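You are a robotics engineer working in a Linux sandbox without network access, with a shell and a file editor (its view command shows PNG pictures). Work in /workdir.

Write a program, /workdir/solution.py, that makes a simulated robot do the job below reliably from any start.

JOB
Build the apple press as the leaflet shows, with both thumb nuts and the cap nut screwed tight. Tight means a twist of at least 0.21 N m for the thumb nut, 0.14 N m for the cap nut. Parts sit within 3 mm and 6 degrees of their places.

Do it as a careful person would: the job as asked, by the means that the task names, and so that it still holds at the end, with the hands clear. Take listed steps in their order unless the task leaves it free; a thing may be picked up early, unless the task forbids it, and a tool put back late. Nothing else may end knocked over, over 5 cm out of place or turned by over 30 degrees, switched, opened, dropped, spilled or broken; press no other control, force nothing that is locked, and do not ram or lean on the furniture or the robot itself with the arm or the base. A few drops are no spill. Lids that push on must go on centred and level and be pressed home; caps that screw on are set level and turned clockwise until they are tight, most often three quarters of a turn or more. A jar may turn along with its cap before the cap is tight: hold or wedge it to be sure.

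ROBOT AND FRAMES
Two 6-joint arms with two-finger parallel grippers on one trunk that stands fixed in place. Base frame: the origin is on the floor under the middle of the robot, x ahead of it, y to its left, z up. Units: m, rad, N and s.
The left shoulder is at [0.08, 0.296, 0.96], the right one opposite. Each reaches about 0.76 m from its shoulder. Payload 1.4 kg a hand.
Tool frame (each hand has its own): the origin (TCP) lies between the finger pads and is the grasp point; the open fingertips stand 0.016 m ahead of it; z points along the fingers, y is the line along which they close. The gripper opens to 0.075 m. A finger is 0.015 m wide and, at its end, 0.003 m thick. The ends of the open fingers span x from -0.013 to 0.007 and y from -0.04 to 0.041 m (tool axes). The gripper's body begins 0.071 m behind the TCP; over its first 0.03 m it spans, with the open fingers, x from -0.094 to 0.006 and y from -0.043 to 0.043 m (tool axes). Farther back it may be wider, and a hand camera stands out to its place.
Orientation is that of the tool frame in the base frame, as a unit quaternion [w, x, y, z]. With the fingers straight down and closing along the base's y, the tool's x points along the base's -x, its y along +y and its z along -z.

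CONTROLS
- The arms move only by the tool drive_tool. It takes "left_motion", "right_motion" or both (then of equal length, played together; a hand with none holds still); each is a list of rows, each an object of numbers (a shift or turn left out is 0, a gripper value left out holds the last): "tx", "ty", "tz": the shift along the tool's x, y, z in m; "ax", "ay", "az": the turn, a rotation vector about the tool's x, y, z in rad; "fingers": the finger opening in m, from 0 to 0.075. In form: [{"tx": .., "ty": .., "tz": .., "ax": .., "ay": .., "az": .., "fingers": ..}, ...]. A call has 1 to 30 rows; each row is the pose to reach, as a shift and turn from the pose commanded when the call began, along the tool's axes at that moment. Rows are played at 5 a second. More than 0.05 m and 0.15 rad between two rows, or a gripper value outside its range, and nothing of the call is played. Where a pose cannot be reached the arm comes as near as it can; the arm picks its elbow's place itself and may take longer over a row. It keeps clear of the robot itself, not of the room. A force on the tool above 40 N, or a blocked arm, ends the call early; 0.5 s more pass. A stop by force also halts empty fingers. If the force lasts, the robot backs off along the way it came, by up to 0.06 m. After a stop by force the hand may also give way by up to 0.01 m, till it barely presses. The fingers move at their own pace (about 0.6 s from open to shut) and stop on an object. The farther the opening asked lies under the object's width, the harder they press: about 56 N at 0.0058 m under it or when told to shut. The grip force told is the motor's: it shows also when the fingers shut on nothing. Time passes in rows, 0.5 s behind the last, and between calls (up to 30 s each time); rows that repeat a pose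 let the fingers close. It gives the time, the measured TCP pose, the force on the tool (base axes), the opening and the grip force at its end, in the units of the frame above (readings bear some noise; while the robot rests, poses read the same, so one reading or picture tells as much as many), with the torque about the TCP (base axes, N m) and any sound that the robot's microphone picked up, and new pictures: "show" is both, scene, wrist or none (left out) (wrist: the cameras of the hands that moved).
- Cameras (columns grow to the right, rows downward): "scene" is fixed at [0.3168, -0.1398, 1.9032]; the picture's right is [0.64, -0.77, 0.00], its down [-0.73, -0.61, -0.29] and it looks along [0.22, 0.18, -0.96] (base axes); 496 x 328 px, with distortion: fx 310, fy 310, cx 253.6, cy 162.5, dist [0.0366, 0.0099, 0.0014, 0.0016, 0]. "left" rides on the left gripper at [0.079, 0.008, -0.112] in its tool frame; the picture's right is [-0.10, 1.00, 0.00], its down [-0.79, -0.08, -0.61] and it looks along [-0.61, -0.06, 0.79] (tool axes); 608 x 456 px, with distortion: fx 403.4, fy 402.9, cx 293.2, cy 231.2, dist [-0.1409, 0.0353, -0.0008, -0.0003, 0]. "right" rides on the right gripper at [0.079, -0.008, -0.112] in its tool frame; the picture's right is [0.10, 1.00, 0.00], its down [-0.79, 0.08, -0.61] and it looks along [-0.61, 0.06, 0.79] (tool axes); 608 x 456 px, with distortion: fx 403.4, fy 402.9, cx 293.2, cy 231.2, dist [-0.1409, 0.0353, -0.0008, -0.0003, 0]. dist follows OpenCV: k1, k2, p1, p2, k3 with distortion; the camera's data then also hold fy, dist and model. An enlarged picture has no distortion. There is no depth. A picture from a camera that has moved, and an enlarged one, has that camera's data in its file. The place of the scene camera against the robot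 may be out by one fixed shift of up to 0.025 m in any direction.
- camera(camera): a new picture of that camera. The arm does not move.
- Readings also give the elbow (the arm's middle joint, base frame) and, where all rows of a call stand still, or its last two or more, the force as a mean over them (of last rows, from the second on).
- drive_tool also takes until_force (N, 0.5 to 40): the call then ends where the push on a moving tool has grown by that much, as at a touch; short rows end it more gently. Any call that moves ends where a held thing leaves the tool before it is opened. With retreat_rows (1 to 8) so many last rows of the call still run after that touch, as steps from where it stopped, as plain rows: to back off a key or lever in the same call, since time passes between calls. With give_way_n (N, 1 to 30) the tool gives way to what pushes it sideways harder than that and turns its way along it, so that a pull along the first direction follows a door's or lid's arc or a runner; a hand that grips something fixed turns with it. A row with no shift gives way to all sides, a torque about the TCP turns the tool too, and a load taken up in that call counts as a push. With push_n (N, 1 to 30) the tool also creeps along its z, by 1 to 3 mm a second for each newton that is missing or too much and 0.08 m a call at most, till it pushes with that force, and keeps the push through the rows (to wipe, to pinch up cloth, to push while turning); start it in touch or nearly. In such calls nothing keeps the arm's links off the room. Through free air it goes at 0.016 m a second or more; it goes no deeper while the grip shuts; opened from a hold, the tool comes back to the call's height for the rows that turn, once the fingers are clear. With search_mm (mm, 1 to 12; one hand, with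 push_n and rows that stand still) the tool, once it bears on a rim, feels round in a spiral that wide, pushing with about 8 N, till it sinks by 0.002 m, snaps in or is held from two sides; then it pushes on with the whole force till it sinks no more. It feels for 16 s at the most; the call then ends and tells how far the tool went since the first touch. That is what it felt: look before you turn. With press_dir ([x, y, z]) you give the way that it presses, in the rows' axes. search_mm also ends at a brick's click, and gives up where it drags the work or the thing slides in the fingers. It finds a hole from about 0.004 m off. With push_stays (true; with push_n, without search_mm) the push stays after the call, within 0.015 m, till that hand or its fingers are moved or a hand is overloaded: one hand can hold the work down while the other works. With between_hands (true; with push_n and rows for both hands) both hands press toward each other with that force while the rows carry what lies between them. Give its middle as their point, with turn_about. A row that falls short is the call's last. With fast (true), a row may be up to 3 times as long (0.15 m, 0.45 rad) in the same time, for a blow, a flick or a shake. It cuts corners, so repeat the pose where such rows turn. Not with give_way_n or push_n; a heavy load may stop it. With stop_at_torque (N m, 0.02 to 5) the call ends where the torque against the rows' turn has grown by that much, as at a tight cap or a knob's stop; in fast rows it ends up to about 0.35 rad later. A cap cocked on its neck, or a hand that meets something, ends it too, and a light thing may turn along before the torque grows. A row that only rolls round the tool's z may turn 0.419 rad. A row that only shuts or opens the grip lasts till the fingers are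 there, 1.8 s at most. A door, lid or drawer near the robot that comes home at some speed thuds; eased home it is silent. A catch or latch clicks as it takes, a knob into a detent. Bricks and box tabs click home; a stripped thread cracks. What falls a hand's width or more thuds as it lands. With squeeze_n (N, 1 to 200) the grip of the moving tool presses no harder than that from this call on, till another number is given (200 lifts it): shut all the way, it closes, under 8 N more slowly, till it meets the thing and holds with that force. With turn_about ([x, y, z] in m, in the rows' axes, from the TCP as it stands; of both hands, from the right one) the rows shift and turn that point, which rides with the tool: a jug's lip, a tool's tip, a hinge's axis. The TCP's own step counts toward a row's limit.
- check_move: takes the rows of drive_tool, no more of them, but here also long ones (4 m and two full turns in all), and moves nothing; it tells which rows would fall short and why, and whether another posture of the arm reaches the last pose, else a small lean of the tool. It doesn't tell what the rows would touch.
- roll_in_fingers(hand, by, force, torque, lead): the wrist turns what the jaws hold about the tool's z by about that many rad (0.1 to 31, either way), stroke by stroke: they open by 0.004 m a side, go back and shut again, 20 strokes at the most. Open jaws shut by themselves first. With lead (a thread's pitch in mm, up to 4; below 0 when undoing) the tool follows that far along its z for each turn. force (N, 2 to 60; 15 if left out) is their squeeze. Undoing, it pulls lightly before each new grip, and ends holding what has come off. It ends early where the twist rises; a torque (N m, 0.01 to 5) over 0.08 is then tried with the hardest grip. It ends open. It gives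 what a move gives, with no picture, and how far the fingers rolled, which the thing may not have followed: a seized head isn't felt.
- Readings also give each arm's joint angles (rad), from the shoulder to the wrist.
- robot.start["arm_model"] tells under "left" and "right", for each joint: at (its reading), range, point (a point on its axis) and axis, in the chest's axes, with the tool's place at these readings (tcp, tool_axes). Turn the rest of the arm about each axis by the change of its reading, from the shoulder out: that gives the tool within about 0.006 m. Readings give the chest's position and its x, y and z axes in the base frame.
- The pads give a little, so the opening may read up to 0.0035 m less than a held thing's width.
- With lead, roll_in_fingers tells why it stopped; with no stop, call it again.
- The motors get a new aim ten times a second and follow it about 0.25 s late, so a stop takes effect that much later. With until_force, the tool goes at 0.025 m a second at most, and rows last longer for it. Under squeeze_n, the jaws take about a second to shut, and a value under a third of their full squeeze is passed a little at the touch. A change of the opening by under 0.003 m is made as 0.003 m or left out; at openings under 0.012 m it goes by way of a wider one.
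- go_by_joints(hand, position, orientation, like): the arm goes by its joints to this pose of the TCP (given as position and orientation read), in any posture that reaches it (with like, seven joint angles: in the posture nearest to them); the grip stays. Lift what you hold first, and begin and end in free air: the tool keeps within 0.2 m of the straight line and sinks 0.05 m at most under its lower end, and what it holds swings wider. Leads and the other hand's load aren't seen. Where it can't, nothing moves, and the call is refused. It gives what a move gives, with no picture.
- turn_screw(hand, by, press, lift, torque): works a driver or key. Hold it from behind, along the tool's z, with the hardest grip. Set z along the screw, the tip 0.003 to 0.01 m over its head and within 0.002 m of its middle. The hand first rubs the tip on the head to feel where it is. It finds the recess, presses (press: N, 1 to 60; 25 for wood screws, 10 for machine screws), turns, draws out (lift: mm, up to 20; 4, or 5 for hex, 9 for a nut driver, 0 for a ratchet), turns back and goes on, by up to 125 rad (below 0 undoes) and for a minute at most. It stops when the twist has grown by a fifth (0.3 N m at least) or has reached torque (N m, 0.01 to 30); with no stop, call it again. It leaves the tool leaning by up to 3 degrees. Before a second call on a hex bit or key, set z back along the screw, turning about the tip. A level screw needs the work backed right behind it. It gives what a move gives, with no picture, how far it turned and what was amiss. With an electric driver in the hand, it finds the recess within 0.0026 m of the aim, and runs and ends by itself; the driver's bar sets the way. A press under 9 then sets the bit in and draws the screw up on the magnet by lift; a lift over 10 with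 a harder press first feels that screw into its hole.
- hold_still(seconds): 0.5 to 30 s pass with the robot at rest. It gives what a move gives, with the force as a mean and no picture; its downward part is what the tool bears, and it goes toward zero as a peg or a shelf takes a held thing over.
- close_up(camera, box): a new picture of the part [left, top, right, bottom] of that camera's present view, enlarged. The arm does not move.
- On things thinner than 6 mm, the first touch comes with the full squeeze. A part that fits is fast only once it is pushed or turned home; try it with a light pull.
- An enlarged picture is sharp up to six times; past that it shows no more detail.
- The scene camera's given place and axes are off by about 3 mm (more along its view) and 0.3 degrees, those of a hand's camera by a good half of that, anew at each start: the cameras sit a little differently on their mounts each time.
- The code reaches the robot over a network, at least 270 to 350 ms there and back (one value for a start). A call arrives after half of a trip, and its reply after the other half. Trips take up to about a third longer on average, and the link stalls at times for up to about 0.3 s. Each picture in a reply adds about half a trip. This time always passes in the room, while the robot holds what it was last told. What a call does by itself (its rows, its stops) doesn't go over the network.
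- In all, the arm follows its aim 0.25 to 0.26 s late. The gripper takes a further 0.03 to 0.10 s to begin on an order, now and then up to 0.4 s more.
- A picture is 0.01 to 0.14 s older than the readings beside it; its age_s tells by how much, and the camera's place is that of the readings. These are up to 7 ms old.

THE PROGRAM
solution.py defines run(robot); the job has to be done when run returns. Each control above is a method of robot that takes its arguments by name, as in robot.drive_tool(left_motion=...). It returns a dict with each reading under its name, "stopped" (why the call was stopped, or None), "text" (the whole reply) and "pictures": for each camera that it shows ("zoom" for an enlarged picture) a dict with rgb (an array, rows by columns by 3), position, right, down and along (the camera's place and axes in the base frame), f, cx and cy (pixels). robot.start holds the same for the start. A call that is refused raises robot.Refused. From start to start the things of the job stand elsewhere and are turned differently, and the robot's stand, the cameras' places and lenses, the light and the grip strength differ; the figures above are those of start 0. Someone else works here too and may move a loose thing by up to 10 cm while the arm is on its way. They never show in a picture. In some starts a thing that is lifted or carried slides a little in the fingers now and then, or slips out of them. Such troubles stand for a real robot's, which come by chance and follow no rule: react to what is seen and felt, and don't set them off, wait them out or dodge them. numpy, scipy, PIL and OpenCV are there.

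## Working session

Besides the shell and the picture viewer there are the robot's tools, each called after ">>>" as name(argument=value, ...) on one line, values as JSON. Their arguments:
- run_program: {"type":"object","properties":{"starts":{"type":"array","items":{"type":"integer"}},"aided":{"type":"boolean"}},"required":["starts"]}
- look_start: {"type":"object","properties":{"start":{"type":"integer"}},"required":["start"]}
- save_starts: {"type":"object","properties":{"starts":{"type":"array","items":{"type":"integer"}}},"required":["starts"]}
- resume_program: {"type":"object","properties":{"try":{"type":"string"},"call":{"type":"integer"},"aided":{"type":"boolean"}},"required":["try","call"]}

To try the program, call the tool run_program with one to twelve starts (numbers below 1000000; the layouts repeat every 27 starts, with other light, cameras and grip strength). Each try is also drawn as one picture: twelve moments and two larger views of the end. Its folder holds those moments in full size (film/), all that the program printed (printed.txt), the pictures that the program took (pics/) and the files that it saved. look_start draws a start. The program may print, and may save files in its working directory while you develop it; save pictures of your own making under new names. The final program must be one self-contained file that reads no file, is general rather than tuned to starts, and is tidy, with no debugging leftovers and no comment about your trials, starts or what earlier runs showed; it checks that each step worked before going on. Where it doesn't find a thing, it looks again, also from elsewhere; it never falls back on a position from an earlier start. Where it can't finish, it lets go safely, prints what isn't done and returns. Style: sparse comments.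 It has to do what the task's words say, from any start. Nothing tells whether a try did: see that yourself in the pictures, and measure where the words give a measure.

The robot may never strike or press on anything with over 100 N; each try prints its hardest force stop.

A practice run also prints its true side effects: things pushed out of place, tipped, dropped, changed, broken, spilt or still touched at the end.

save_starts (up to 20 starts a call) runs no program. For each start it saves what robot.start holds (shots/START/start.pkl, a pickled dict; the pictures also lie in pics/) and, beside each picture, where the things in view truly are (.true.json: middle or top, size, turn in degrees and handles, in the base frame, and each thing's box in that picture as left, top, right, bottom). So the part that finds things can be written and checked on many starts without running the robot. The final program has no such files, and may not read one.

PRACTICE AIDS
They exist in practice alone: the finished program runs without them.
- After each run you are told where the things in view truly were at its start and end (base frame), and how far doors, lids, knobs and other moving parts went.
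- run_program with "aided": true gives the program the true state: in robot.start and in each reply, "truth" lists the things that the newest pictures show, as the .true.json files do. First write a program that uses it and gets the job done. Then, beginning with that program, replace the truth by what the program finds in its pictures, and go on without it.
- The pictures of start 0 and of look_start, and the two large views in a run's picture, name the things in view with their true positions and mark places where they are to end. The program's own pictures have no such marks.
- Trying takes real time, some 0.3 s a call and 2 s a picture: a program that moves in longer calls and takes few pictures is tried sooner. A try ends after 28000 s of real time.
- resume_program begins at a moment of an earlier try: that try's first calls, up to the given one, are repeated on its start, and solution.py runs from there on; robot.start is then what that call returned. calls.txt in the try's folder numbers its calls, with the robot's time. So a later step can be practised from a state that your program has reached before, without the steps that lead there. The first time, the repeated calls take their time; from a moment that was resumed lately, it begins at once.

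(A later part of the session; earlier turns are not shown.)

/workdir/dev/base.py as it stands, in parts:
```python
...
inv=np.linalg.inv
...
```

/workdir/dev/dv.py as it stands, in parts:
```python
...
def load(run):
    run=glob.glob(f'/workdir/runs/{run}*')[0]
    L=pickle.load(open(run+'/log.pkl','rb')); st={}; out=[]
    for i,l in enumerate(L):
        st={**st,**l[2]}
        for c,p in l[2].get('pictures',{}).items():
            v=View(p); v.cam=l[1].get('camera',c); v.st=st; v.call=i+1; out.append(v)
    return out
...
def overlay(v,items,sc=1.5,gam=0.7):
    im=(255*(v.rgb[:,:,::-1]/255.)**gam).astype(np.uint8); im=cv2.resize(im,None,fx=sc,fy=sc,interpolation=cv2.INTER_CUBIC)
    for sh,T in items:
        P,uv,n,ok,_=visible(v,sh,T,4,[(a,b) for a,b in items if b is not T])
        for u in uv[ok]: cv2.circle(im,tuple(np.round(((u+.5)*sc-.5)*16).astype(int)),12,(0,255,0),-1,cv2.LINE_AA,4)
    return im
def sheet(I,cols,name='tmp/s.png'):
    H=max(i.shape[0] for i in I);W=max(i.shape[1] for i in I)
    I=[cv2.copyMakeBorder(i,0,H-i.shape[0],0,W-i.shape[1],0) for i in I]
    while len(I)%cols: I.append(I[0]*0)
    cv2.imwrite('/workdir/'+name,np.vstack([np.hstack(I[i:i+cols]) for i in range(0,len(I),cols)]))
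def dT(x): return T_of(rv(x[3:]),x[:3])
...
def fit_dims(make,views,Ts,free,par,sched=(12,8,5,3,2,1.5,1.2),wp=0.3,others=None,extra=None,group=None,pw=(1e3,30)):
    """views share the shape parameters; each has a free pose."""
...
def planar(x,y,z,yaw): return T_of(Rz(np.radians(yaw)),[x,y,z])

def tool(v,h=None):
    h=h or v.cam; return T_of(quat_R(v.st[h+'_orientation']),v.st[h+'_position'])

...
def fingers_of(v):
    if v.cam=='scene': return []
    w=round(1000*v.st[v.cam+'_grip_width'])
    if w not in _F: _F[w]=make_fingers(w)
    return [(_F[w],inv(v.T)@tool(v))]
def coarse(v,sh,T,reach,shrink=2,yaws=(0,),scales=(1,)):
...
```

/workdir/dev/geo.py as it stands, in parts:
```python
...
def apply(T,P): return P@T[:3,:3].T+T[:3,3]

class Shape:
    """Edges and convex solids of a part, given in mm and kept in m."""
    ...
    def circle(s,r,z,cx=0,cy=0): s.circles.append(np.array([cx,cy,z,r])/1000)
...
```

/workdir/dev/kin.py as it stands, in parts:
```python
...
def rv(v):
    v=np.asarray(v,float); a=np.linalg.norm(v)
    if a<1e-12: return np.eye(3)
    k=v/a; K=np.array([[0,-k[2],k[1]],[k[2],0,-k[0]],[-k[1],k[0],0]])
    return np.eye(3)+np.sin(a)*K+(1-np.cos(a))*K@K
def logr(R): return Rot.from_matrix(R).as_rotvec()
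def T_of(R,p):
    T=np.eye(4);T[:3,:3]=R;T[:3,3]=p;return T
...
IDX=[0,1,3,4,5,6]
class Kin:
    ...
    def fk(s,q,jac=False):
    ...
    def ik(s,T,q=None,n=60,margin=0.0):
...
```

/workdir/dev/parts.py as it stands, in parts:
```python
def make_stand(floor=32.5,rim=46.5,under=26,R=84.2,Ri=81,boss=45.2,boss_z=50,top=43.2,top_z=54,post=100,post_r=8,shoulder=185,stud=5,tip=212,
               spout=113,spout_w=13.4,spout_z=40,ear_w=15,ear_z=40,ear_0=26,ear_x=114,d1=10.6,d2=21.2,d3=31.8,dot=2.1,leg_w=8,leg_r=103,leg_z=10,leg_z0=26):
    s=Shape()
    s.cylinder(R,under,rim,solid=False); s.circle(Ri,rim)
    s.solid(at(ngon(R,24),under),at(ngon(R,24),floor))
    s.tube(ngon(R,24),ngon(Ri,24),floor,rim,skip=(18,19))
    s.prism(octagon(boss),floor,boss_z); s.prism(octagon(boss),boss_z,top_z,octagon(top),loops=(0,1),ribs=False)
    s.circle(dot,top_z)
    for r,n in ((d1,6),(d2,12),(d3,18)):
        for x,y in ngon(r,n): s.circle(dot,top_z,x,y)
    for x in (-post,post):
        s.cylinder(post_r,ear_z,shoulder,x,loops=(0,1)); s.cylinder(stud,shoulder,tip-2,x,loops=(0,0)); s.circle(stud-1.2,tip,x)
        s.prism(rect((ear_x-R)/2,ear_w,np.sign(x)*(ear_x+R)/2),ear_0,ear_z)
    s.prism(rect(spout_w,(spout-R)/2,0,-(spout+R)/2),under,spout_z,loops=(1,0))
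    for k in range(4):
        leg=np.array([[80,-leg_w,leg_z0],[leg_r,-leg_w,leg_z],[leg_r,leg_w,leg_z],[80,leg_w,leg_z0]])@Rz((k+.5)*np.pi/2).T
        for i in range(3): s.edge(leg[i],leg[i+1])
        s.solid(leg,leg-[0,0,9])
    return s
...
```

View /workdir/tmp/s.png

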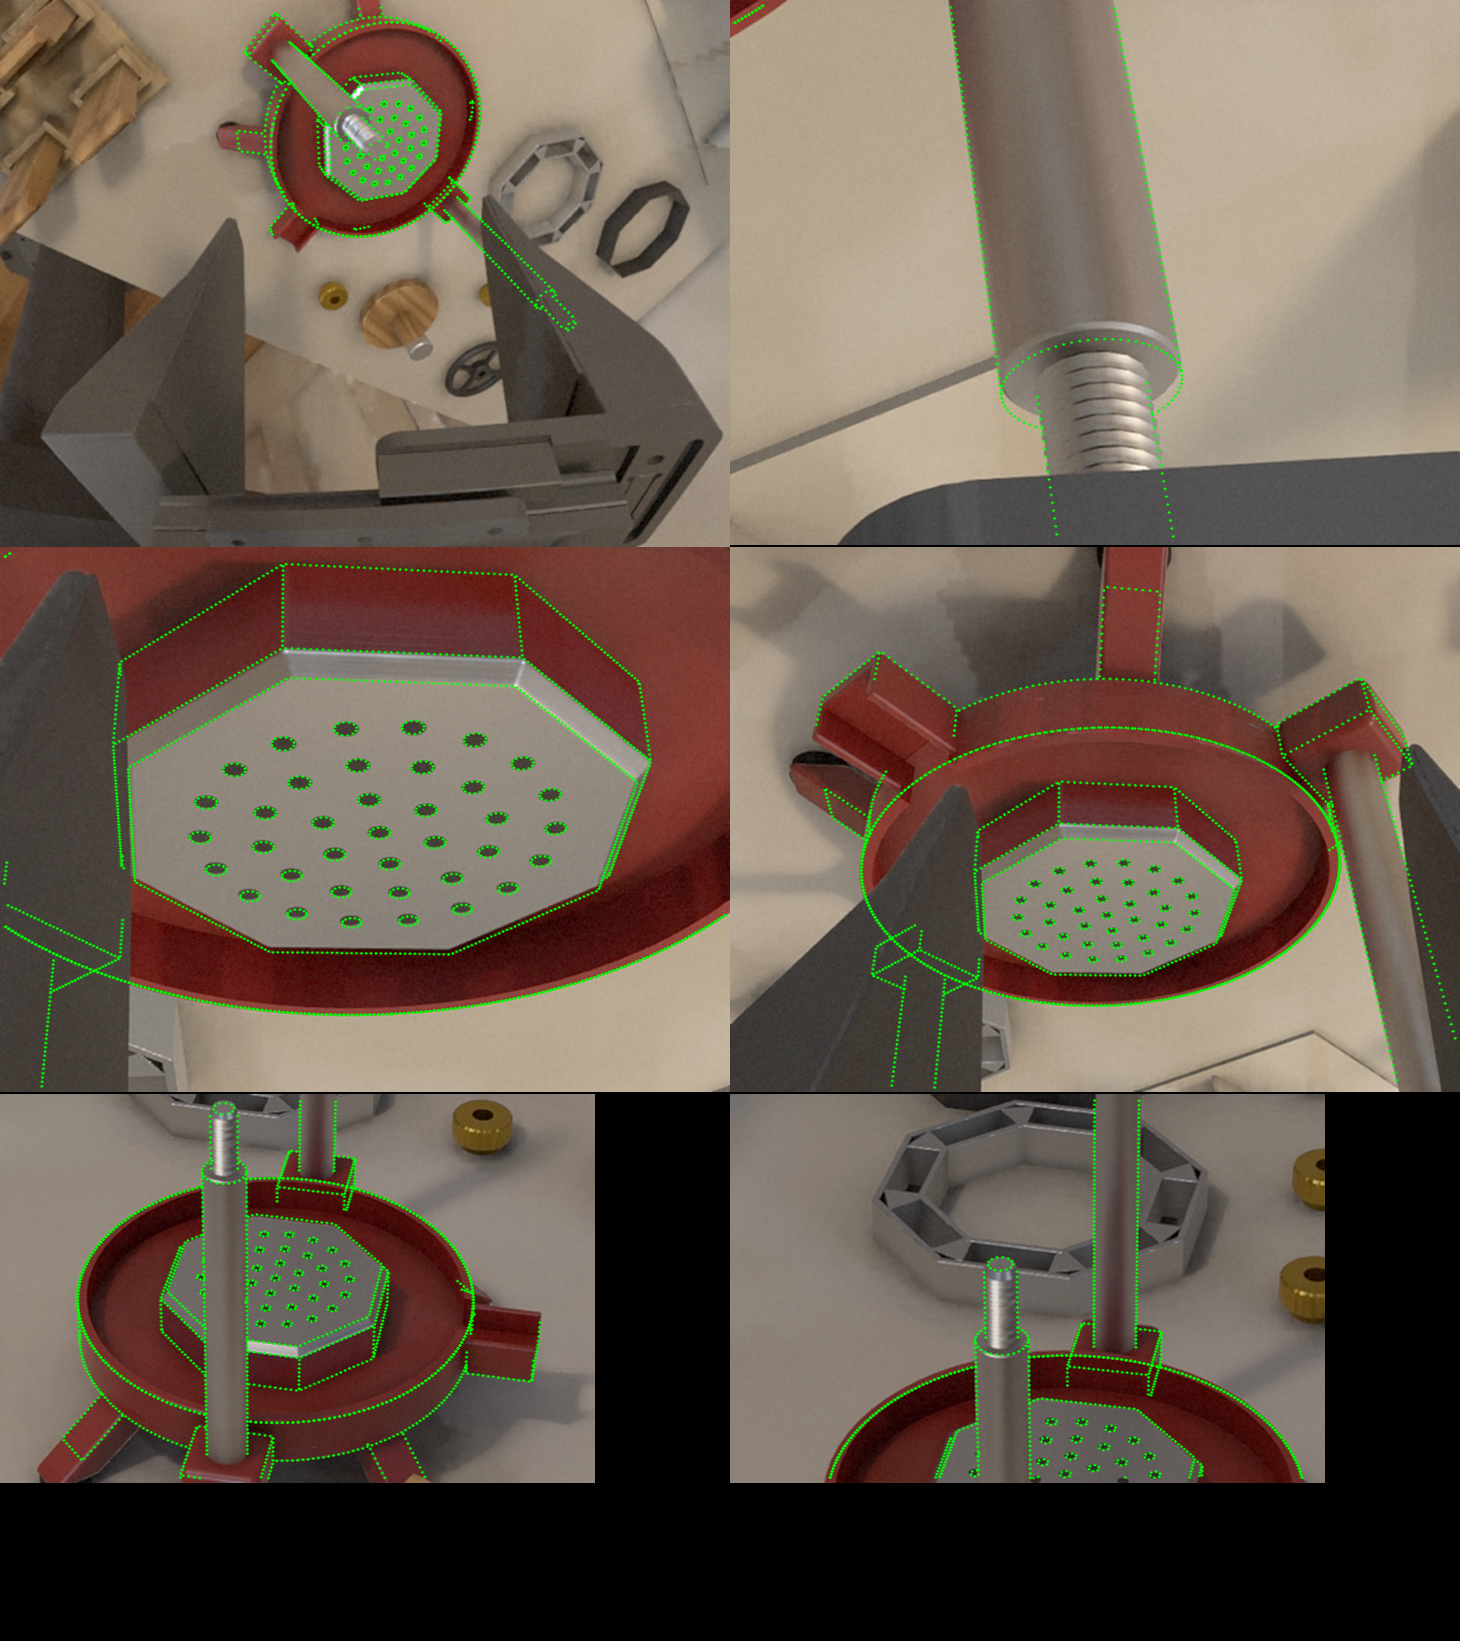

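```bash
cd /workdir; python3 - <<'E'
s=open('dev/parts.py').read()
a=s.index('def make_stand'); b=s.index('    s=Shape()',a)
s=s[:a]+'''def make_stand(floor=39.7,rim=53.3,under=33,R=84.2,Ri=81.5,boss=45.7,boss_z=57.2,top=43.1,top_z=61,post=99.1,post_r=8,shoulder=184,stud=4.85,tip=212,
               spout=112.2,spout_w=13,spout_z=47,ear_w=15.5,ear_z=47.4,ear_0=33.6,ear_x=113.9,d1=10.5,d2=21,d3=31.5,dot=1.85,leg_w=8.2,leg_r=117,leg_z=9,leg_z0=31):
'''+s[b:]
s=s.replace("; s.circle(Ri,rim)","")
open('dev/parts.py','w').write(s)
E
cat > tmp/f1.py <<'E'
exec(open('/workdir/dev/dv.py').read())
S={0:(0.566,0.017,-90),7:(0.603,-0.019,-90),16:(0.563,-0.041,-81),25:(0.578,-0.012,-95)}
sh=make_stand(); out={}; par={}
for s in S:
    V=load(f'009_start{s}'); x,y,a=S[s]; W=planar(x,y,.74,a)@planar(0,0.0122,0,0); Ts=[]
    for rep in range(2 if s==0 else 1):
      Ts=[]
      for v in V:
        T=coarse(v,sh,inv(v.T)@W,80,2,scales=(.9,.95,1,1.05))
        _,(T,)=fit_dims(lambda:sh,[v],[T],[],{},sched=(5,4,3,2,1.5,1.2,1,.8),others=[fingers_of(v)])
        Ts.append(T)
      if s==0 and rep==0:
        par,T2=fit_dims(make_stand,V[::3],Ts[::3],'leg_w leg_r leg_z leg_z0'.split(),{},sched=(4,3,2,1.5,1,1),others=[fingers_of(v) for v in V[::3]]); sh=make_stand(**par)
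        sheet([overlay(V[i*3],[(sh,T2[i])],1.2) for i in (2,9)],2)
    out[s]=[(v.cam,T,v.T,tool(v),np.array(v.st[v.cam+'_joint angles'])[IDX],v.st['qcmd'],W,v.st[v.cam+'_contact_force'],v.st[v.cam+'_wrist_torque']) for v,T in zip(V,Ts)]
pickle.dump(out,open('tmp/poses.pkl','wb'))
E
time python3 tmp/f1.py
cat > tmp/f2.py <<'E'
exec(open('/workdir/dev/dv.py').read())
out=pickle.load(open('tmp/poses.pkl','rb'))
for s in (0,7):
  d=pickle.load(open(f'shots/{s}/start.pkl','rb'))
  for h,T,Tc,Tt,q,qc,W,F,M in out[s]:
    K=Kin(d['arm_model'][h],np.array(d['chest position']))
    true=W@inv(T)@inv(Tc)@Tt
    qt,e=K.ik(true,q); q1,_=K.ik(Tt,q)
    if s==0 or h=='left': print(s,h[0],np.round(q,2),np.round((true[:3,3]-Tt[:3,3])*1000,1),np.round(np.degrees(qt-q1),1),np.round((q-qc)*1000))
E
python3 tmp/f2.py
```

```text
leg_w=8.38(0.06) leg_r=115.85(0.13) leg_z=3.77(0.20) leg_z0=30.77(0.27) inl 0.81
0 l [0.51 0.41 1.23 1.11 1.58 0.35] [ 0.7 12.6 -7.2] [-0.7  3.7 -4.6  5.7  1.7 -2.2] [ -6. -20.  22.  13.  10.  -7.]
0 l [0.36 0.51 1.1  1.11 1.37 0.28] [-0.5  7.3 -8.5] [-0.1  4.5 -6.4  6.6  1.6 -2. ] [  6. -21.  17. -12.  18.  13.]
0 l [0.39 0.61 0.94 1.2  1.4  0.12] [ 0.2 10.3 -7.8] [-0.5  5.3 -8.   7.6  1.4 -2. ] [ -7. -21.  19. -19. -12.  13.]
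0 l [ 0.39  0.51  1.08  1.18  1.42 -0.37] [-1.7  8.1 -8.7] [-0.2  4.4 -5.6  6.3  1.2 -2. ] [  2.  28. -17.  16.  -7.  17.]
0 l [ 0.47  0.56  0.96  1.23  1.57 -1.  ] [-0.6 11.4 -8.5] [-0.8  4.  -5.4  6.2  0.9 -2.1] [ -3. -22.  19. -18.  -8.  20.]
0 l [ 0.42  0.56  1.06  1.12  1.52 -1.52] [ -1.9   8.3 -11.4] [-0.4  4.1 -5.5  6.6  1.1 -2.2] [ 6. 11. -6. 14.  9. 16.]
0 l [ 0.36  0.62  0.93  1.19  1.39 -1.84] [ -1.9   8.  -12.1] [-0.4  5.1 -7.7  8.   1.2 -2.1] [  7. -26.  29. -23.  16.  11.]
0 l [ 0.36  0.84  0.56  1.32  1.41 -1.88] [ -7.6   9.3 -18.9] [-0.4  6.  -9.   8.9  1.1 -2. ] [  6. -34.  52. -90.  -5.  11.]
0 l [ 0.55  0.72  0.72  1.39  1.66 -0.47] [-0.8 13.4 -7.6] [-0.7  4.5 -6.3  6.6  1.3 -2.4] [ -7.  29. -10.  11. -15. -16.]
0 l [ 0.68  0.69  0.79  1.35  1.83 -0.45] [ 0.9 14.3 -7.1] [-0.8  3.2 -3.7  4.9  1.3 -2.6] [ -6.  25.  -9.  20. -15.  -9.]
0 l [0.64 0.71 0.72 1.37 1.78 0.14] [-1.  11.6 -6.6] [-0.2  4.9 -7.3  6.9  1.9 -2.2] [  9. -17.   7. -13.  13. -15.]
0 l [0.64 0.73 0.72 1.35 1.77 1.16] [-0.5 11.6 -9.6] [ -0.1   6.4 -10.3   8.7   2.4  -2.2] [  4. -21.   8.  11.   7. -17.]
0 l [0.67 0.69 0.82 1.31 1.78 1.31] [  1.6  14.2 -11.4] [-0.6  5.1 -7.3  7.1  2.2 -2.4] [ -4.   9.  13.  -2.  -5. -15.]
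0 l [0.61 0.63 0.96 1.22 1.66 1.31] [  0.2  11.1 -12.4] [-0.2  4.9 -6.8  6.9  2.4 -2.2] [ 7. 25. -7. 14. 12.  4.]
0 l [0.58 0.51 1.14 1.07 1.63 1.57] [  1.   10.1 -14. ] [-0.3  4.4 -5.8  6.4  2.2 -2.4] [  9.  24. -11.  15.  16. -11.]
0 l [0.66 0.46 1.26 0.99 1.82 1.78] [  3.6  13.5 -15.2] [-0.8  3.9 -4.6  5.5  2.1 -2.6] [ -6.  26. -10.  15. -11. -13.]
0 l [0.53 0.44 1.3  0.97 1.51 1.26] [  1.2  10.1 -13.7] [-0.3  4.  -4.9  5.9  2.1 -2.2] [  6.  26. -11.   4.  14.  11.]
0 l [0.43 0.66 0.83 1.33 1.39 0.8 ] [-1.   7.8 -8.3] [ 0.   6.  -9.7  8.4  2.1 -1.7] [  7. -27.  29. -22.  14.  13.]
0 l [0.65 0.81 0.58 1.38 1.81 1.06] [ -0.3  14.7 -11.6] [ -0.5   6.2 -10.    8.3   2.2  -2.2] [ -4. -19.  13. -40. -11.  -9.]
0 l [ 0.82  0.62  1.07  1.21  2.1  -0.47] [ 4.6 14.5 -4.3] [-1.1  2.2 -1.8  3.5  1.6 -3. ] [ -7.  30. -17.  17. -17.  16.]
0 l [ 0.57  0.2   1.65  0.73  1.73 -1.02] [  0.8  10.8 -12.6] [-0.9  2.7 -1.8  3.8  0.6 -2.7] [  6.  26. -21.  20.  11.  10.]
0 l [ 0.27  0.14  1.95  0.45  1.26 -0.49] [ -0.9   6.5 -13. ] [-0.2  3.8 -3.5  5.   1.2 -2. ] [ 8. 17. -9. 14. 14. -8.]
0 r [ 0.6   0.37  1.32  0.99  1.65 -0.28] [-5.2 -7.  -2.9] [-0.4 -1.4  2.3 -0.4  0.3  1.6] [ -3. -16.  20.  16. -14. -14.]
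0 r [ 0.59  0.62  0.91  1.2   1.66 -0.71] [-5.3 -5.7 -1.6] [-0.2 -1.7  2.9 -0.8  0.3  1.7] [  3. -22.  21. -19. -11.  14.]
0 r [ 0.52  0.61  0.93  1.19  1.55 -0.86] [-4.5 -6.8 -2. ] [-0.4 -1.3  2.4 -0.5  0.3  1.7] [ 4. -1. -3. 13. 11. 14.]
0 r [ 0.51  0.56  1.04  1.14  1.55 -0.9 ] [-4.3 -6.5 -3.4] [-0.5 -1.1  2.3 -0.6 -0.   1.5] [ 6. 18. -1.  9. -5. 15.]
0 r [ 0.54  0.37  1.42  0.84  1.64 -1.23] [-2.  -8.7 -3.1] [-0.9 -0.5  1.   0.2 -0.1  1.5] [ -6.  27. -16.  18.  -9.  16.]
0 r [0.53 0.36 1.43 0.84 1.54 0.81] [-6.1 -1.7 -4.3] [ 0.4 -0.9  1.9 -0.2  1.   2. ] [  5.  23.   6.   5.  12. -22.]
0 r [0.61 0.36 1.43 0.84 1.57 1.26] [-4.2 -2.7 -4.1] [ 0.3 -0.8  1.7 -0.1  0.9  2. ] [ -3.   2.   9.   3. -12. -18.]
0 r [0.49 0.4  1.28 0.94 1.48 1.15] [-6.  -1.2 -3.1] [ 0.5 -1.3  2.3 -0.4  1.   2.2] [  6. -20.  16. -19.  15.  13.]
0 r [0.46 0.39 1.32 0.94 1.42 1.06] [-6.5 -1.2 -3.9] [ 0.4 -1.3  2.5 -0.6  0.9  2.2] [  6.  25. -13.  18.  15.  12.]
0 r [0.35 0.41 1.35 0.87 1.24 1.02] [-6.4 -1.3 -2. ] [ 0.3 -1.5  2.3 -0.4  0.9  2.1] [  6. -15. -17.  22.  17.  10.]
0 r [0.34 0.37 1.44 0.83 1.23 1.  ] [-6.3 -1.2 -3.3] [ 0.3 -1.3  2.3 -0.5  0.7  2.1] [  5.  22. -12.  18.  15.  13.]
0 r [0.34 0.56 1.02 1.13 1.25 0.2 ] [-6.  -5.2 -2.7] [-0.4 -2.   3.7 -1.3  0.4  1.9] [ -0. -20.  14. -11.  -9.  14.]
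0 r [0.3  0.66 0.85 1.26 1.19 0.42] [-6.8 -3.3 -2.1] [-0.1 -2.5  4.6 -1.7  0.5  1.8] [  3. -24.  22. -17.  17. -14.]
0 r [0.47 0.67 0.76 1.32 1.44 0.43] [-5.9 -5.8 -2.8] [-0.3 -2.9  5.5 -2.1  0.4  1.8] [ -6. -18.  24. -20. -18.  -6.]
0 r [0.49 0.73 0.65 1.37 1.47 0.67] [-6.4 -4.2 -1.9] [ 0.1 -3.3  6.  -2.3  0.9  2.1] [ -5. -26.  20. -19.  -7. -17.]
0 r [0.59 0.73 0.72 1.38 1.55 0.66] [-5.7 -4.  -3.5] [ 0.1 -2.6  5.3 -2.   0.8  2.3] [ -4.  10.  -0. -14. -16.  12.]
0 r [0.6  0.75 0.6  1.42 1.61 0.81] [-5.4 -3.8 -2.6] [ 0.1 -3.   5.8 -2.1  0.8  2.1] [ -8. -23.  25. -18. -15. -12.]
0 r [0.51 0.81 0.57 1.42 1.5  0.36] [-6.9 -5.  -3.1] [-0.1 -4.6  8.9 -4.   0.6  1.8] [  3. -14.   1.  10.  14.  18.]
0 r [0.44 0.8  0.61 1.42 1.4  0.16] [-6.9 -4.7 -3.6] [-0.1 -3.7  7.5 -3.2  0.6  1.9] [  3.  32.  -6. -12.  15.  15.]
0 r [ 0.75  0.76  0.74  1.35  1.88 -0.14] [-4.7 -6.2 -3.5] [-0.2 -1.8  3.8 -1.1  0.5  2.1] [ -5.  29. -14.  19. -22.  14.]
0 r [ 0.82  0.76  0.75  1.33  2.01 -0.35] [-3.6 -7.2 -1.8] [-0.3 -1.8  3.4 -0.9  0.6  2.1] [ -4.  -2. -20.  22. -16.  19.]
0 r [ 0.42  0.75  0.79  1.23  1.42 -1.87] [-0.1 -5.7 -3.2] [-0.5  1.2 -1.8  1.7  0.2  1.7] [ 4.  7.  7.  7. 12. 17.]
7 l [ 0.32  0.27  1.75  0.47  1.3  -0.44] [-1.6  7.9  1. ] [-0.6 -0.9  0.8  0.5  0.3 -2.2] [ -0. -24.  -9.  15.  13. -12.]
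7 l [ 0.59  0.36  1.43  0.76  1.72 -0.99] [-2.8  5.8  2.4] [-0.1 -1.6  1.9 -0.6  0.5 -1.6] [ -3. -17.  15. -12. -15.  18.]
7 l [ 0.72  0.44  1.35  0.83  1.95 -0.9 ] [-3.7  5.1  3.3] [ 0.2 -1.8  2.5 -1.   1.1 -1.6] [ -3. -23.  24. -13. -24. -15.]
7 l [ 0.77  0.52  1.21  0.9   1.99 -0.85] [-4.2  4.6  3.1] [ 0.4 -1.9  2.8 -1.2  1.3 -1.4] [ -4. -21.  22. -17. -19.  -8.]
7 l [ 0.68  0.64  0.91  1.12  1.85 -0.73] [-5.1  2.6  3.4] [ 0.6 -2.2  3.2 -1.3  1.2 -1.4] [  6. -20.  16. -13.  17. -11.]
7 l [ 0.53  0.63  0.99  1.08  1.69 -1.09] [-3.   2.8  2.7] [ 0.2 -1.4  1.9 -0.5  0.9 -1.4] [  5.  34. -25.  23.  12.  15.]
7 l [ 0.48  0.51  1.19  0.92  1.52 -1.04] [-2.5  4.1  1. ] [ 0.  -1.2  1.7 -0.4  0.7 -1.7] [  5.  27. -19.  21.  18. -12.]
7 l [ 0.41  0.52  1.19  0.92  1.49 -1.4 ] [-2.5  3.8  2.9] [-0.  -1.2  1.3 -0.1  0.6 -1.6] [  5. -17.  25.  -3.  13.  15.]
7 l [ 0.42  0.58  1.    1.05  1.44 -1.56] [-0.9  6.6  3.5] [-0.4 -1.   1.   0.1  0.7 -1.6] [ -3. -22.  19. -13.  13.  21.]
7 l [ 0.37  0.58  1.01  1.05  1.37 -1.7 ] [-1.4  4.7  1.9] [-0.3 -1.   1.2 -0.1  0.3 -1.7] [ 6. -4. -5.  8. 16. 17.]
7 l [ 0.32  0.87  0.48  1.36  1.26 -1.46] [-0.6  3.7  2.8] [-0.1 -0.6  0.4  0.4  0.7 -1.7] [  5.  -7. -17.  -3.  15. -13.]
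7 l [ 0.45  0.89  0.45  1.37  1.5  -1.49] [-1.   4.5  3.8] [-0.2 -1.8  2.6 -0.8  0.6 -1.5] [ -3.  -9. -12.   9. -20.  11.]
7 l [ 0.5   0.89  0.48  1.38  1.62 -1.24] [-1.   4.5  2.8] [-0.1 -1.9  3.2 -1.2  0.7 -1.6] [ -3.  33.  -6. -10. -14. -20.]
7 l [ 0.44  0.82  0.57  1.38  1.45 -0.37] [-3.1  4.3  1. ] [ 0.2 -2.3  4.  -1.6  1.  -1.7] [  8.  36. -26.  21.  14. -20.]
7 l [0.41 0.83 0.56 1.34 1.38 0.28] [-4.8  3.2  1.4] [ 0.4 -2.4  3.7 -1.3  1.2 -1.5] [  6. -11.  -7.  18.  14. -22.]
7 l [0.5  0.84 0.51 1.35 1.52 0.68] [-4.7  3.6  1.2] [ 0.4 -2.8  4.7 -1.9  1.2 -1.3] [ -3. -34.  41. -27. -11. -18.]
7 l [0.55 0.76 0.73 1.26 1.56 0.86] [-4.9  2.4 -0.7] [ 0.6 -1.7  2.8 -0.9  1.5 -1. ] [ -2.  17.  11.  -0. -10. -14.]
7 l [0.54 0.72 0.78 1.25 1.57 0.4 ] [-5.4  2.5  1. ] [ 0.6 -1.5  2.2 -0.4  1.3 -0.9] [ -2.  20.   3.   2. -14.  18.]
7 l [0.59 0.57 1.04 1.07 1.65 0.6 ] [-5.9  2.6  0.4] [ 0.8 -1.4  1.9 -0.3  1.7 -0.8] [ -3.  30. -20.  19. -12. -15.]
7 l [0.56 0.63 0.96 1.08 1.53 1.26] [-7.1  0.7  0.1] [ 1.  -1.6  2.2 -0.6  1.8 -1.2] [  8. -25.  22. -16.  18. -15.]
7 l [0.41 0.68 0.9  1.12 1.34 1.02] [-5.9  1.5  0.4] [ 0.6 -1.7  2.3 -0.7  1.5 -1.1] [  6. -29.  24. -18.  23.  17.]
7 l [0.29 0.66 1.   1.05 1.19 0.9 ] [-4.5  2.2 -0.6] [ 0.3 -0.8  0.8  0.4  1.  -1.6] [  3.  27. -13.  15.  20.  16.]
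real	1m14.385s
user	1m15.285s
sys	0m0.772s
```

```bash
cd /workdir; cat > tmp/f2.py <<'E'
exec(open('/workdir/dev/dv.py').read())
out=pickle.load(open('tmp/poses.pkl','rb'))
def frames(K,q):
    R=np.eye(3);t=np.zeros(3);out=[]
    for i in range(6):
        a=R@K.ax[i];p=R@K.pt[i]+t
        out.append((a,p,R.copy()))
        r=rv(K.ax[i]*(q[i]-K.q0[i])); t=t+R@(K.pt[i]-r@K.pt[i]); R=R@r
    return out,T_of(R,t)@K.T0
def grav(K,q):
    F,T=frames(K,q); P=[f[1] for f in F]
    m=[(1,1.4,(P[1]+P[2])/2),(2,1.0,(P[2]+P[3])/2),(3,.45,(P[3]+P[4])/2),(4,.35,P[5]),(5,.6,apply(T,np.array([-.04,0,-.09])))]
    return np.array([sum(F[j][0]@np.cross(c-F[j][1],[0,0,-9.81*w]) for k,w,c in m if k>=j) for j in range(6)])
from scipy.optimize import least_squares
def model(K,rec,x,terms):
    h,T,Tc,Tt,q,qc,W,F,M=rec
    q1=rec_q[id(rec)]; tau=rec_t[id(rec)]; dq=np.zeros(6); i=0; G=np.eye(4); E=np.eye(4); L=None
    for t in terms:
        v=x[i:i+6]; i+=6
        if t=='off': dq+=v*.02
        if t=='flex': dq+=v*tau*.005
        if t=='dir': dq+=v*.003*np.tanh((qc-q)/.005)
        if t=='sign': dq+=v*.003*np.tanh(tau/.02)
        if t=='scale': dq+=v*.01*(q-[.5,.5,1,1,1.57,0])
        if t=='sin': dq+=v*.005*np.sin(q)
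        if t=='cos': dq+=v*.005*np.cos(q)
        if t=='base': G=T_of(np.eye(3),K.pt[0])@dT(v*[.003,.003,.003,.01,.01,.01])@T_of(np.eye(3),-K.pt[0])
        if t=='end': E=dT(v*[.005,.005,.005,.04,.04,.04])
        if t=='mount': E=dT(v*[.0015,.0015,.0015,.003,.003,.003])
        if t=='len': L=v*.002
    P=K.fk(q1+dq)
    if L is not None:
        F_,_=frames(K,q1); 
        for j in range(1,5):
            d=F_[j+1][1]-F_[j][1]; P[:3,3]+=L[j]*d/np.linalg.norm(d)
    return G@P@E@inv(Tt)@Tc
def res(K,rec,x,terms):
    c=T_of(np.eye(3),[0,0,.06]); D=inv(rec[6]@c)@model(K,rec,x,terms)@rec[1]@c
    return np.r_[D[:3,3]/.0004,logr(D[:3,:3])/.002]
rec_q={};rec_t={};sets=[]
for s in out:
    d=pickle.load(open(f'shots/{s}/start.pkl','rb'))
    for h in ('left','right'):
        K=Kin(d['arm_model'][h],np.array(d['chest position'])); R=[r for r in out[s] if r[0]==h]
        for r in R: rec_q[id(r)]=K.ik(r[3],r[4])[0]; rec_t[id(r)]=grav(K,r[4])
        sets.append((s,h,K,R))
for terms in (['off','mount'],['off','mount','base'],['off','end','base'],['off','end','base','flex'],['off','end','base','flex','dir'],['off','end','base','flex','sign'],['off','end','base','flex','scale'],['off','end','base','flex','len'],['off','end','base','flex','dir','sign','scale']):
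    print(terms); allr=[]
    for s,h,K,R in sets:
        f=lambda x: np.r_[np.concatenate([res(K,r,x,terms) for r in R]),x]
        x=np.zeros(6*len(terms))
        for it in range(2):
            r0=f(x); J=np.array([(f(x+1e-3*e)-r0)/1e-3 for e in np.eye(len(x))]).T; x=x-np.linalg.lstsq(J,r0,rcond=None)[0]
        r=f(x)[:-len(x)].reshape(-1,6)*[.4,.4,.4,.115,.115,.115]; allr.append(r)
        if len(terms)==7 or terms==['off','end','base','flex']: print('  ',s,h[0],np.round(x,1).tolist())
    print('   rms',np.sqrt((np.vstack(allr)**2).mean(0)))
E
time python3 tmp/f2.py
```

```text
['off', 'mount']
   rms [1.3058 1.1395 1.326  0.2812 0.2042 0.2076]
['off', 'mount', 'base']
   rms [1.1211 0.8226 0.928  0.1258 0.1117 0.1869]
['off', 'end', 'base']
   rms [1.1204 0.8226 0.9298 0.1245 0.1082 0.1892]
['off', 'end', 'base', 'flex']
   0 l [0.2, 2.0, -0.2, 4.2, 1.3, -0.2, -0.1, -0.2, 0.7, 0.0, -0.2, 0.5, 3.7, 0.8, 0.3, 0.4, -0.5, -0.1, 0.0, -0.2, -1.1, 3.5, -2.0, 0.4]
   0 r [-0.4, -0.1, -1.1, 0.8, -0.1, 0.3, 0.6, -0.1, 0.3, 0.0, -0.1, 0.6, -1.0, 0.2, -0.0, -0.5, -0.6, -0.2, 0.0, 0.1, 0.9, -1.3, -0.1, 0.5]
   7 l [0.5, 0.7, -0.1, 0.1, 0.9, -0.2, 0.5, 0.1, -0.7, -0.0, -0.1, 0.3, -0.1, 1.4, 0.6, -0.3, -1.2, -0.2, -0.0, -0.0, 0.4, -2.6, 0.3, 0.4]
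   7 r [-0.5, -0.9, -1.5, 1.2, -0.6, -0.2, 0.4, -0.3, -0.2, 0.0, -0.1, -0.2, 0.6, 1.2, -1.8, -0.4, -1.3, -0.3, 0.0, 0.3, 1.6, -1.0, 0.6, 0.7]
   16 l [0.5, -0.2, 0.5, -1.4, 0.5, 0.1, 0.8, -0.0, -0.2, 0.0, -0.0, -0.3, -1.2, 1.6, -0.2, 0.5, -0.2, -0.2, -0.0, -0.0, -0.1, -0.8, -0.0, 0.4]
   16 r [-0.8, 0.4, 1.3, 2.3, -1.7, 0.2, 0.4, 0.5, 0.8, 0.0, -0.1, 0.2, 4.0, 0.9, -0.2, 0.0, -2.1, -0.4, -0.0, 0.1, -0.3, -0.1, 0.2, 0.6]
   25 l [0.3, 0.5, 0.7, -1.1, -0.4, -0.1, 0.5, -0.1, -0.8, 0.0, -0.0, 0.2, -1.1, 1.1, -1.0, 0.4, -1.7, -0.1, 0.0, -0.1, -0.3, -1.2, 0.0, 0.3]
   25 r [-0.1, 0.4, -1.8, 2.4, 0.5, -0.5, 0.5, -0.2, 0.1, 0.0, -0.1, -1.0, 1.9, 0.9, -0.4, 0.2, -1.1, -0.1, 0.0, 0.2, 1.2, -1.0, 0.8, 0.5]
   rms [1.1224 0.7719 0.8792 0.1177 0.1072 0.188 ]
['off', 'end', 'base', 'flex', 'dir']
   rms [0.4582 0.4866 0.5296 0.1053 0.0885 0.117 ]
['off', 'end', 'base', 'flex', 'sign']
   rms [1.1029 0.7628 0.8792 0.1118 0.0943 0.1546]
['off', 'end', 'base', 'flex', 'scale']
   rms [1.0985 0.7438 0.7503 0.1094 0.0934 0.1503]
['off', 'end', 'base', 'flex', 'len']
   rms [1.1261 0.7328 0.7664 0.1171 0.1059 0.1872]
['off', 'end', 'base', 'flex', 'dir', 'sign', 'scale']
   0 l [0.3, 3.1, -2.3, 4.4, 1.6, -0.2, -0.0, -0.2, -0.5, 0.0, -0.2, 0.5, 3.3, 1.2, -1.3, 0.2, 0.2, -0.1, -0.0, -0.5, -0.5, 3.9, -1.1, -0.0, -1.3, -0.4, 0.2, 0.0, -0.4, -0.4, 0.0, 0.5, -0.3, 0.7, 0.4, -0.8, -1.0, 2.2, 1.3, 1.5, 0.9, -0.3]
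   0 r [-0.4, 0.5, -0.3, 0.6, 0.1, 0.3, 0.7, -0.1, -0.5, 0.0, -0.1, 0.6, -0.9, 0.5, -1.0, 0.0, -0.9, -0.2, -0.0, 0.1, -0.1, 0.2, -0.1, 0.0, -1.1, -0.5, -0.1, -0.1, -0.3, -0.5, 0.0, 0.1, -0.0, 0.1, 0.6, 0.1, -0.0, 0.0, 0.5, 0.5, 0.4, -0.2]
   7 l [0.5, 0.8, 0.0, 0.0, 0.8, -0.2, 0.5, 0.1, -1.3, -0.0, -0.1, 0.3, 0.6, 1.3, -0.8, -0.2, -1.5, -0.2, 0.0, 0.0, 0.0, -0.4, 0.0, 0.0, -1.5, -0.5, -0.2, -0.2, -0.8, -0.4, -0.0, 0.1, 0.0, 0.0, 0.3, 0.1, 0.2, -0.2, -0.1, -0.0, 0.5, -0.1]
   7 r [-0.5, -0.3, -0.5, 0.9, -0.5, -0.2, 0.3, -0.2, -0.6, 0.0, -0.1, -0.2, -0.0, 0.7, -1.5, -0.4, -1.4, -0.2, 0.0, 0.4, 0.3, 0.0, 0.3, -0.0, -1.2, -0.6, -0.3, -0.1, -0.2, -0.3, 0.0, -0.0, -0.1, 0.1, 0.1, -0.3, 0.1, 0.0, 0.9, 0.8, 0.1, -0.2]
   16 l [0.4, -0.2, -0.2, -1.2, 0.4, 0.1, 0.8, -0.1, -0.4, 0.0, -0.1, -0.2, -1.4, 1.2, -0.6, 0.2, -0.6, -0.2, 0.0, 0.2, 0.1, -0.4, 0.0, 0.0, -0.8, -0.3, -0.0, -0.0, -0.0, -0.2, 0.0, -0.0, -0.0, -0.2, 0.2, 0.5, -0.1, -0.4, 0.1, -0.1, -0.1, -0.1]
   16 r [-0.8, 1.2, 0.7, 1.8, -1.7, 0.2, 0.4, 0.5, -0.1, 0.0, -0.1, 0.2, 3.2, 0.4, -0.4, -0.4, -1.6, -0.4, -0.0, -0.0, -0.2, 0.9, -0.3, 0.0, -1.3, -0.5, -0.2, -0.1, -0.4, -0.3, -0.0, 0.2, 0.1, 0.3, 0.4, 0.2, -0.5, 0.6, 0.8, 1.4, 0.6, -0.2]
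   25 l [0.1, 0.5, -0.1, -1.0, -0.5, -0.1, 0.6, -0.1, -1.0, 0.0, -0.0, 0.2, -1.3, 0.7, -1.4, 0.3, -1.8, -0.1, 0.0, 0.0, 0.0, -0.3, -0.2, 0.0, -1.3, -0.4, -0.1, -0.1, -0.5, -0.4, 0.0, 0.1, -0.0, -0.1, 0.5, 0.3, 0.2, 0.1, 0.1, -0.0, 0.4, -0.1]
   25 r [-0.1, 0.6, -0.6, 2.0, 0.4, -0.5, 0.5, -0.2, -0.5, 0.0, -0.1, -1.0, 1.7, 0.6, -1.1, -0.1, -1.3, -0.1, -0.0, 0.3, -0.3, 1.8, 0.0, -0.0, -1.3, -0.6, -0.1, -0.1, -0.5, -0.7, 0.0, 0.1, -0.1, 0.3, 0.3, -0.3, -0.0, 0.4, 1.5, 1.6, 0.2, -0.2]
   rms [0.4235 0.4568 0.4916 0.098  0.0786 0.085 ]
real	1m4.883s
user	1m4.610s
sys	0m0.087s
```

```bash
cd /workdir && ls -la . dev tmp runs && wc -l dev/*.py
```

```text
.:
total 40
drwxr-xr-x  8 agent agent 4096 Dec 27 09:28 .
drwxr-xr-x 22 root  root  4096 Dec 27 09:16 ..
drwxr-xr-x  2 agent agent 4096 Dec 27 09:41 dev
drwxr-xr-x  2 agent agent 4096 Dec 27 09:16 pics
drwxr-xr-x 13 agent agent 4096 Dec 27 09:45 runs
drwxr-xr-x 29 agent agent 4096 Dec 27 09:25 shots
-rw-r--r--  1 agent agent 5703 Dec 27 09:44 solution.py
drwxr-xr-x  3 agent agent 4096 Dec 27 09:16 start0
drwxr-xr-x  2 agent agent 4096 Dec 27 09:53 tmp

dev:
total 40
drwxr-xr-x 2 agent agent 4096 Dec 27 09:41 .
drwxr-xr-x 8 agent agent 4096 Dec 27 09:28 ..
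-rw-r--r-- 1 agent agent 2489 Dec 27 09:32 base.py
-rw-r--r-- 1 agent agent 4792 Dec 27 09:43 dv.py
-rw-r--r-- 1 agent agent 7295 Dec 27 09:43 geo.py
-rw-r--r-- 1 agent agent 1814 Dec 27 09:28 kin.py
-rw-r--r-- 1 agent agent 4268 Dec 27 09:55 parts.py

runs:
total 52
drwxr-xr-x 13 agent agent 4096 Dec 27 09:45 .
drwxr-xr-x  8 agent agent 4096 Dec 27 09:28 ..
drwxr-xr-x  3 agent agent 4096 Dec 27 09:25 003_start1
drwxr-xr-x  4 agent agent 4096 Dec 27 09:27 004_start1
drwxr-xr-x  4 agent agent 4096 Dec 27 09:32 005_start0
drwxr-xr-x  4 agent agent 4096 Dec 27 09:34 006_start0
drwxr-xr-x  4 agent agent 4096 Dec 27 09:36 007_start0
drwxr-xr-x  4 agent agent 4096 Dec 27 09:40 008_start12
drwxr-xr-x  4 agent agent 4096 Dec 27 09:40 008_start19
drwxr-xr-x  4 agent agent 4096 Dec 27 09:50 009_start0
drwxr-xr-x  4 agent agent 4096 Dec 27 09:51 009_start16
drwxr-xr-x  4 agent agent 4096 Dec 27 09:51 009_start25
drwxr-xr-x  4 agent agent 4096 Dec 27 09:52 009_start7

tmp:
total 14960
drwxr-xr-x 2 agent agent    4096 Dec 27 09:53 .
drwxr-xr-x 8 agent agent    4096 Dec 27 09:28 ..
-rw-r--r-- 1 agent agent 3444424 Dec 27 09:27 a.png
-rw-r--r-- 1 agent agent 2090237 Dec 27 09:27 b.png
-rw-r--r-- 1 agent agent     996 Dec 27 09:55 f1.py
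-rw-r--r-- 1 agent agent    2964 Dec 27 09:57 f2.py
-rw-r--r-- 1 agent agent 2298035 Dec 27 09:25 m0.png
-rw-r--r-- 1 agent agent 2292883 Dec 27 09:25 m1.png
-rw-r--r-- 1 agent agent 2300490 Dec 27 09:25 m2.png
-rw-r--r-- 1 agent agent     510 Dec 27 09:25 mont.py
-rw-r--r-- 1 agent agent    1400 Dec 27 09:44 p1.py
-rw-r--r-- 1 agent agent  126262 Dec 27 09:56 poses.pkl
-rw-r--r-- 1 agent agent     689 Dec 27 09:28 reach.py
-rw-r--r-- 1 agent agent 1181584 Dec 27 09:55 s.png
-rw-r--r-- 1 agent agent 1532413 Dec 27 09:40 s1.png
-rw-r--r-- 1 agent agent    1170 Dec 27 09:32 sheet.py
-rw-r--r-- 1 agent agent     516 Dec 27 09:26 tr.py
   50 dev/base.py
   79 dev/dv.py
  135 dev/geo.py
   45 dev/kin.py
   77 dev/parts.py
  386 total
```

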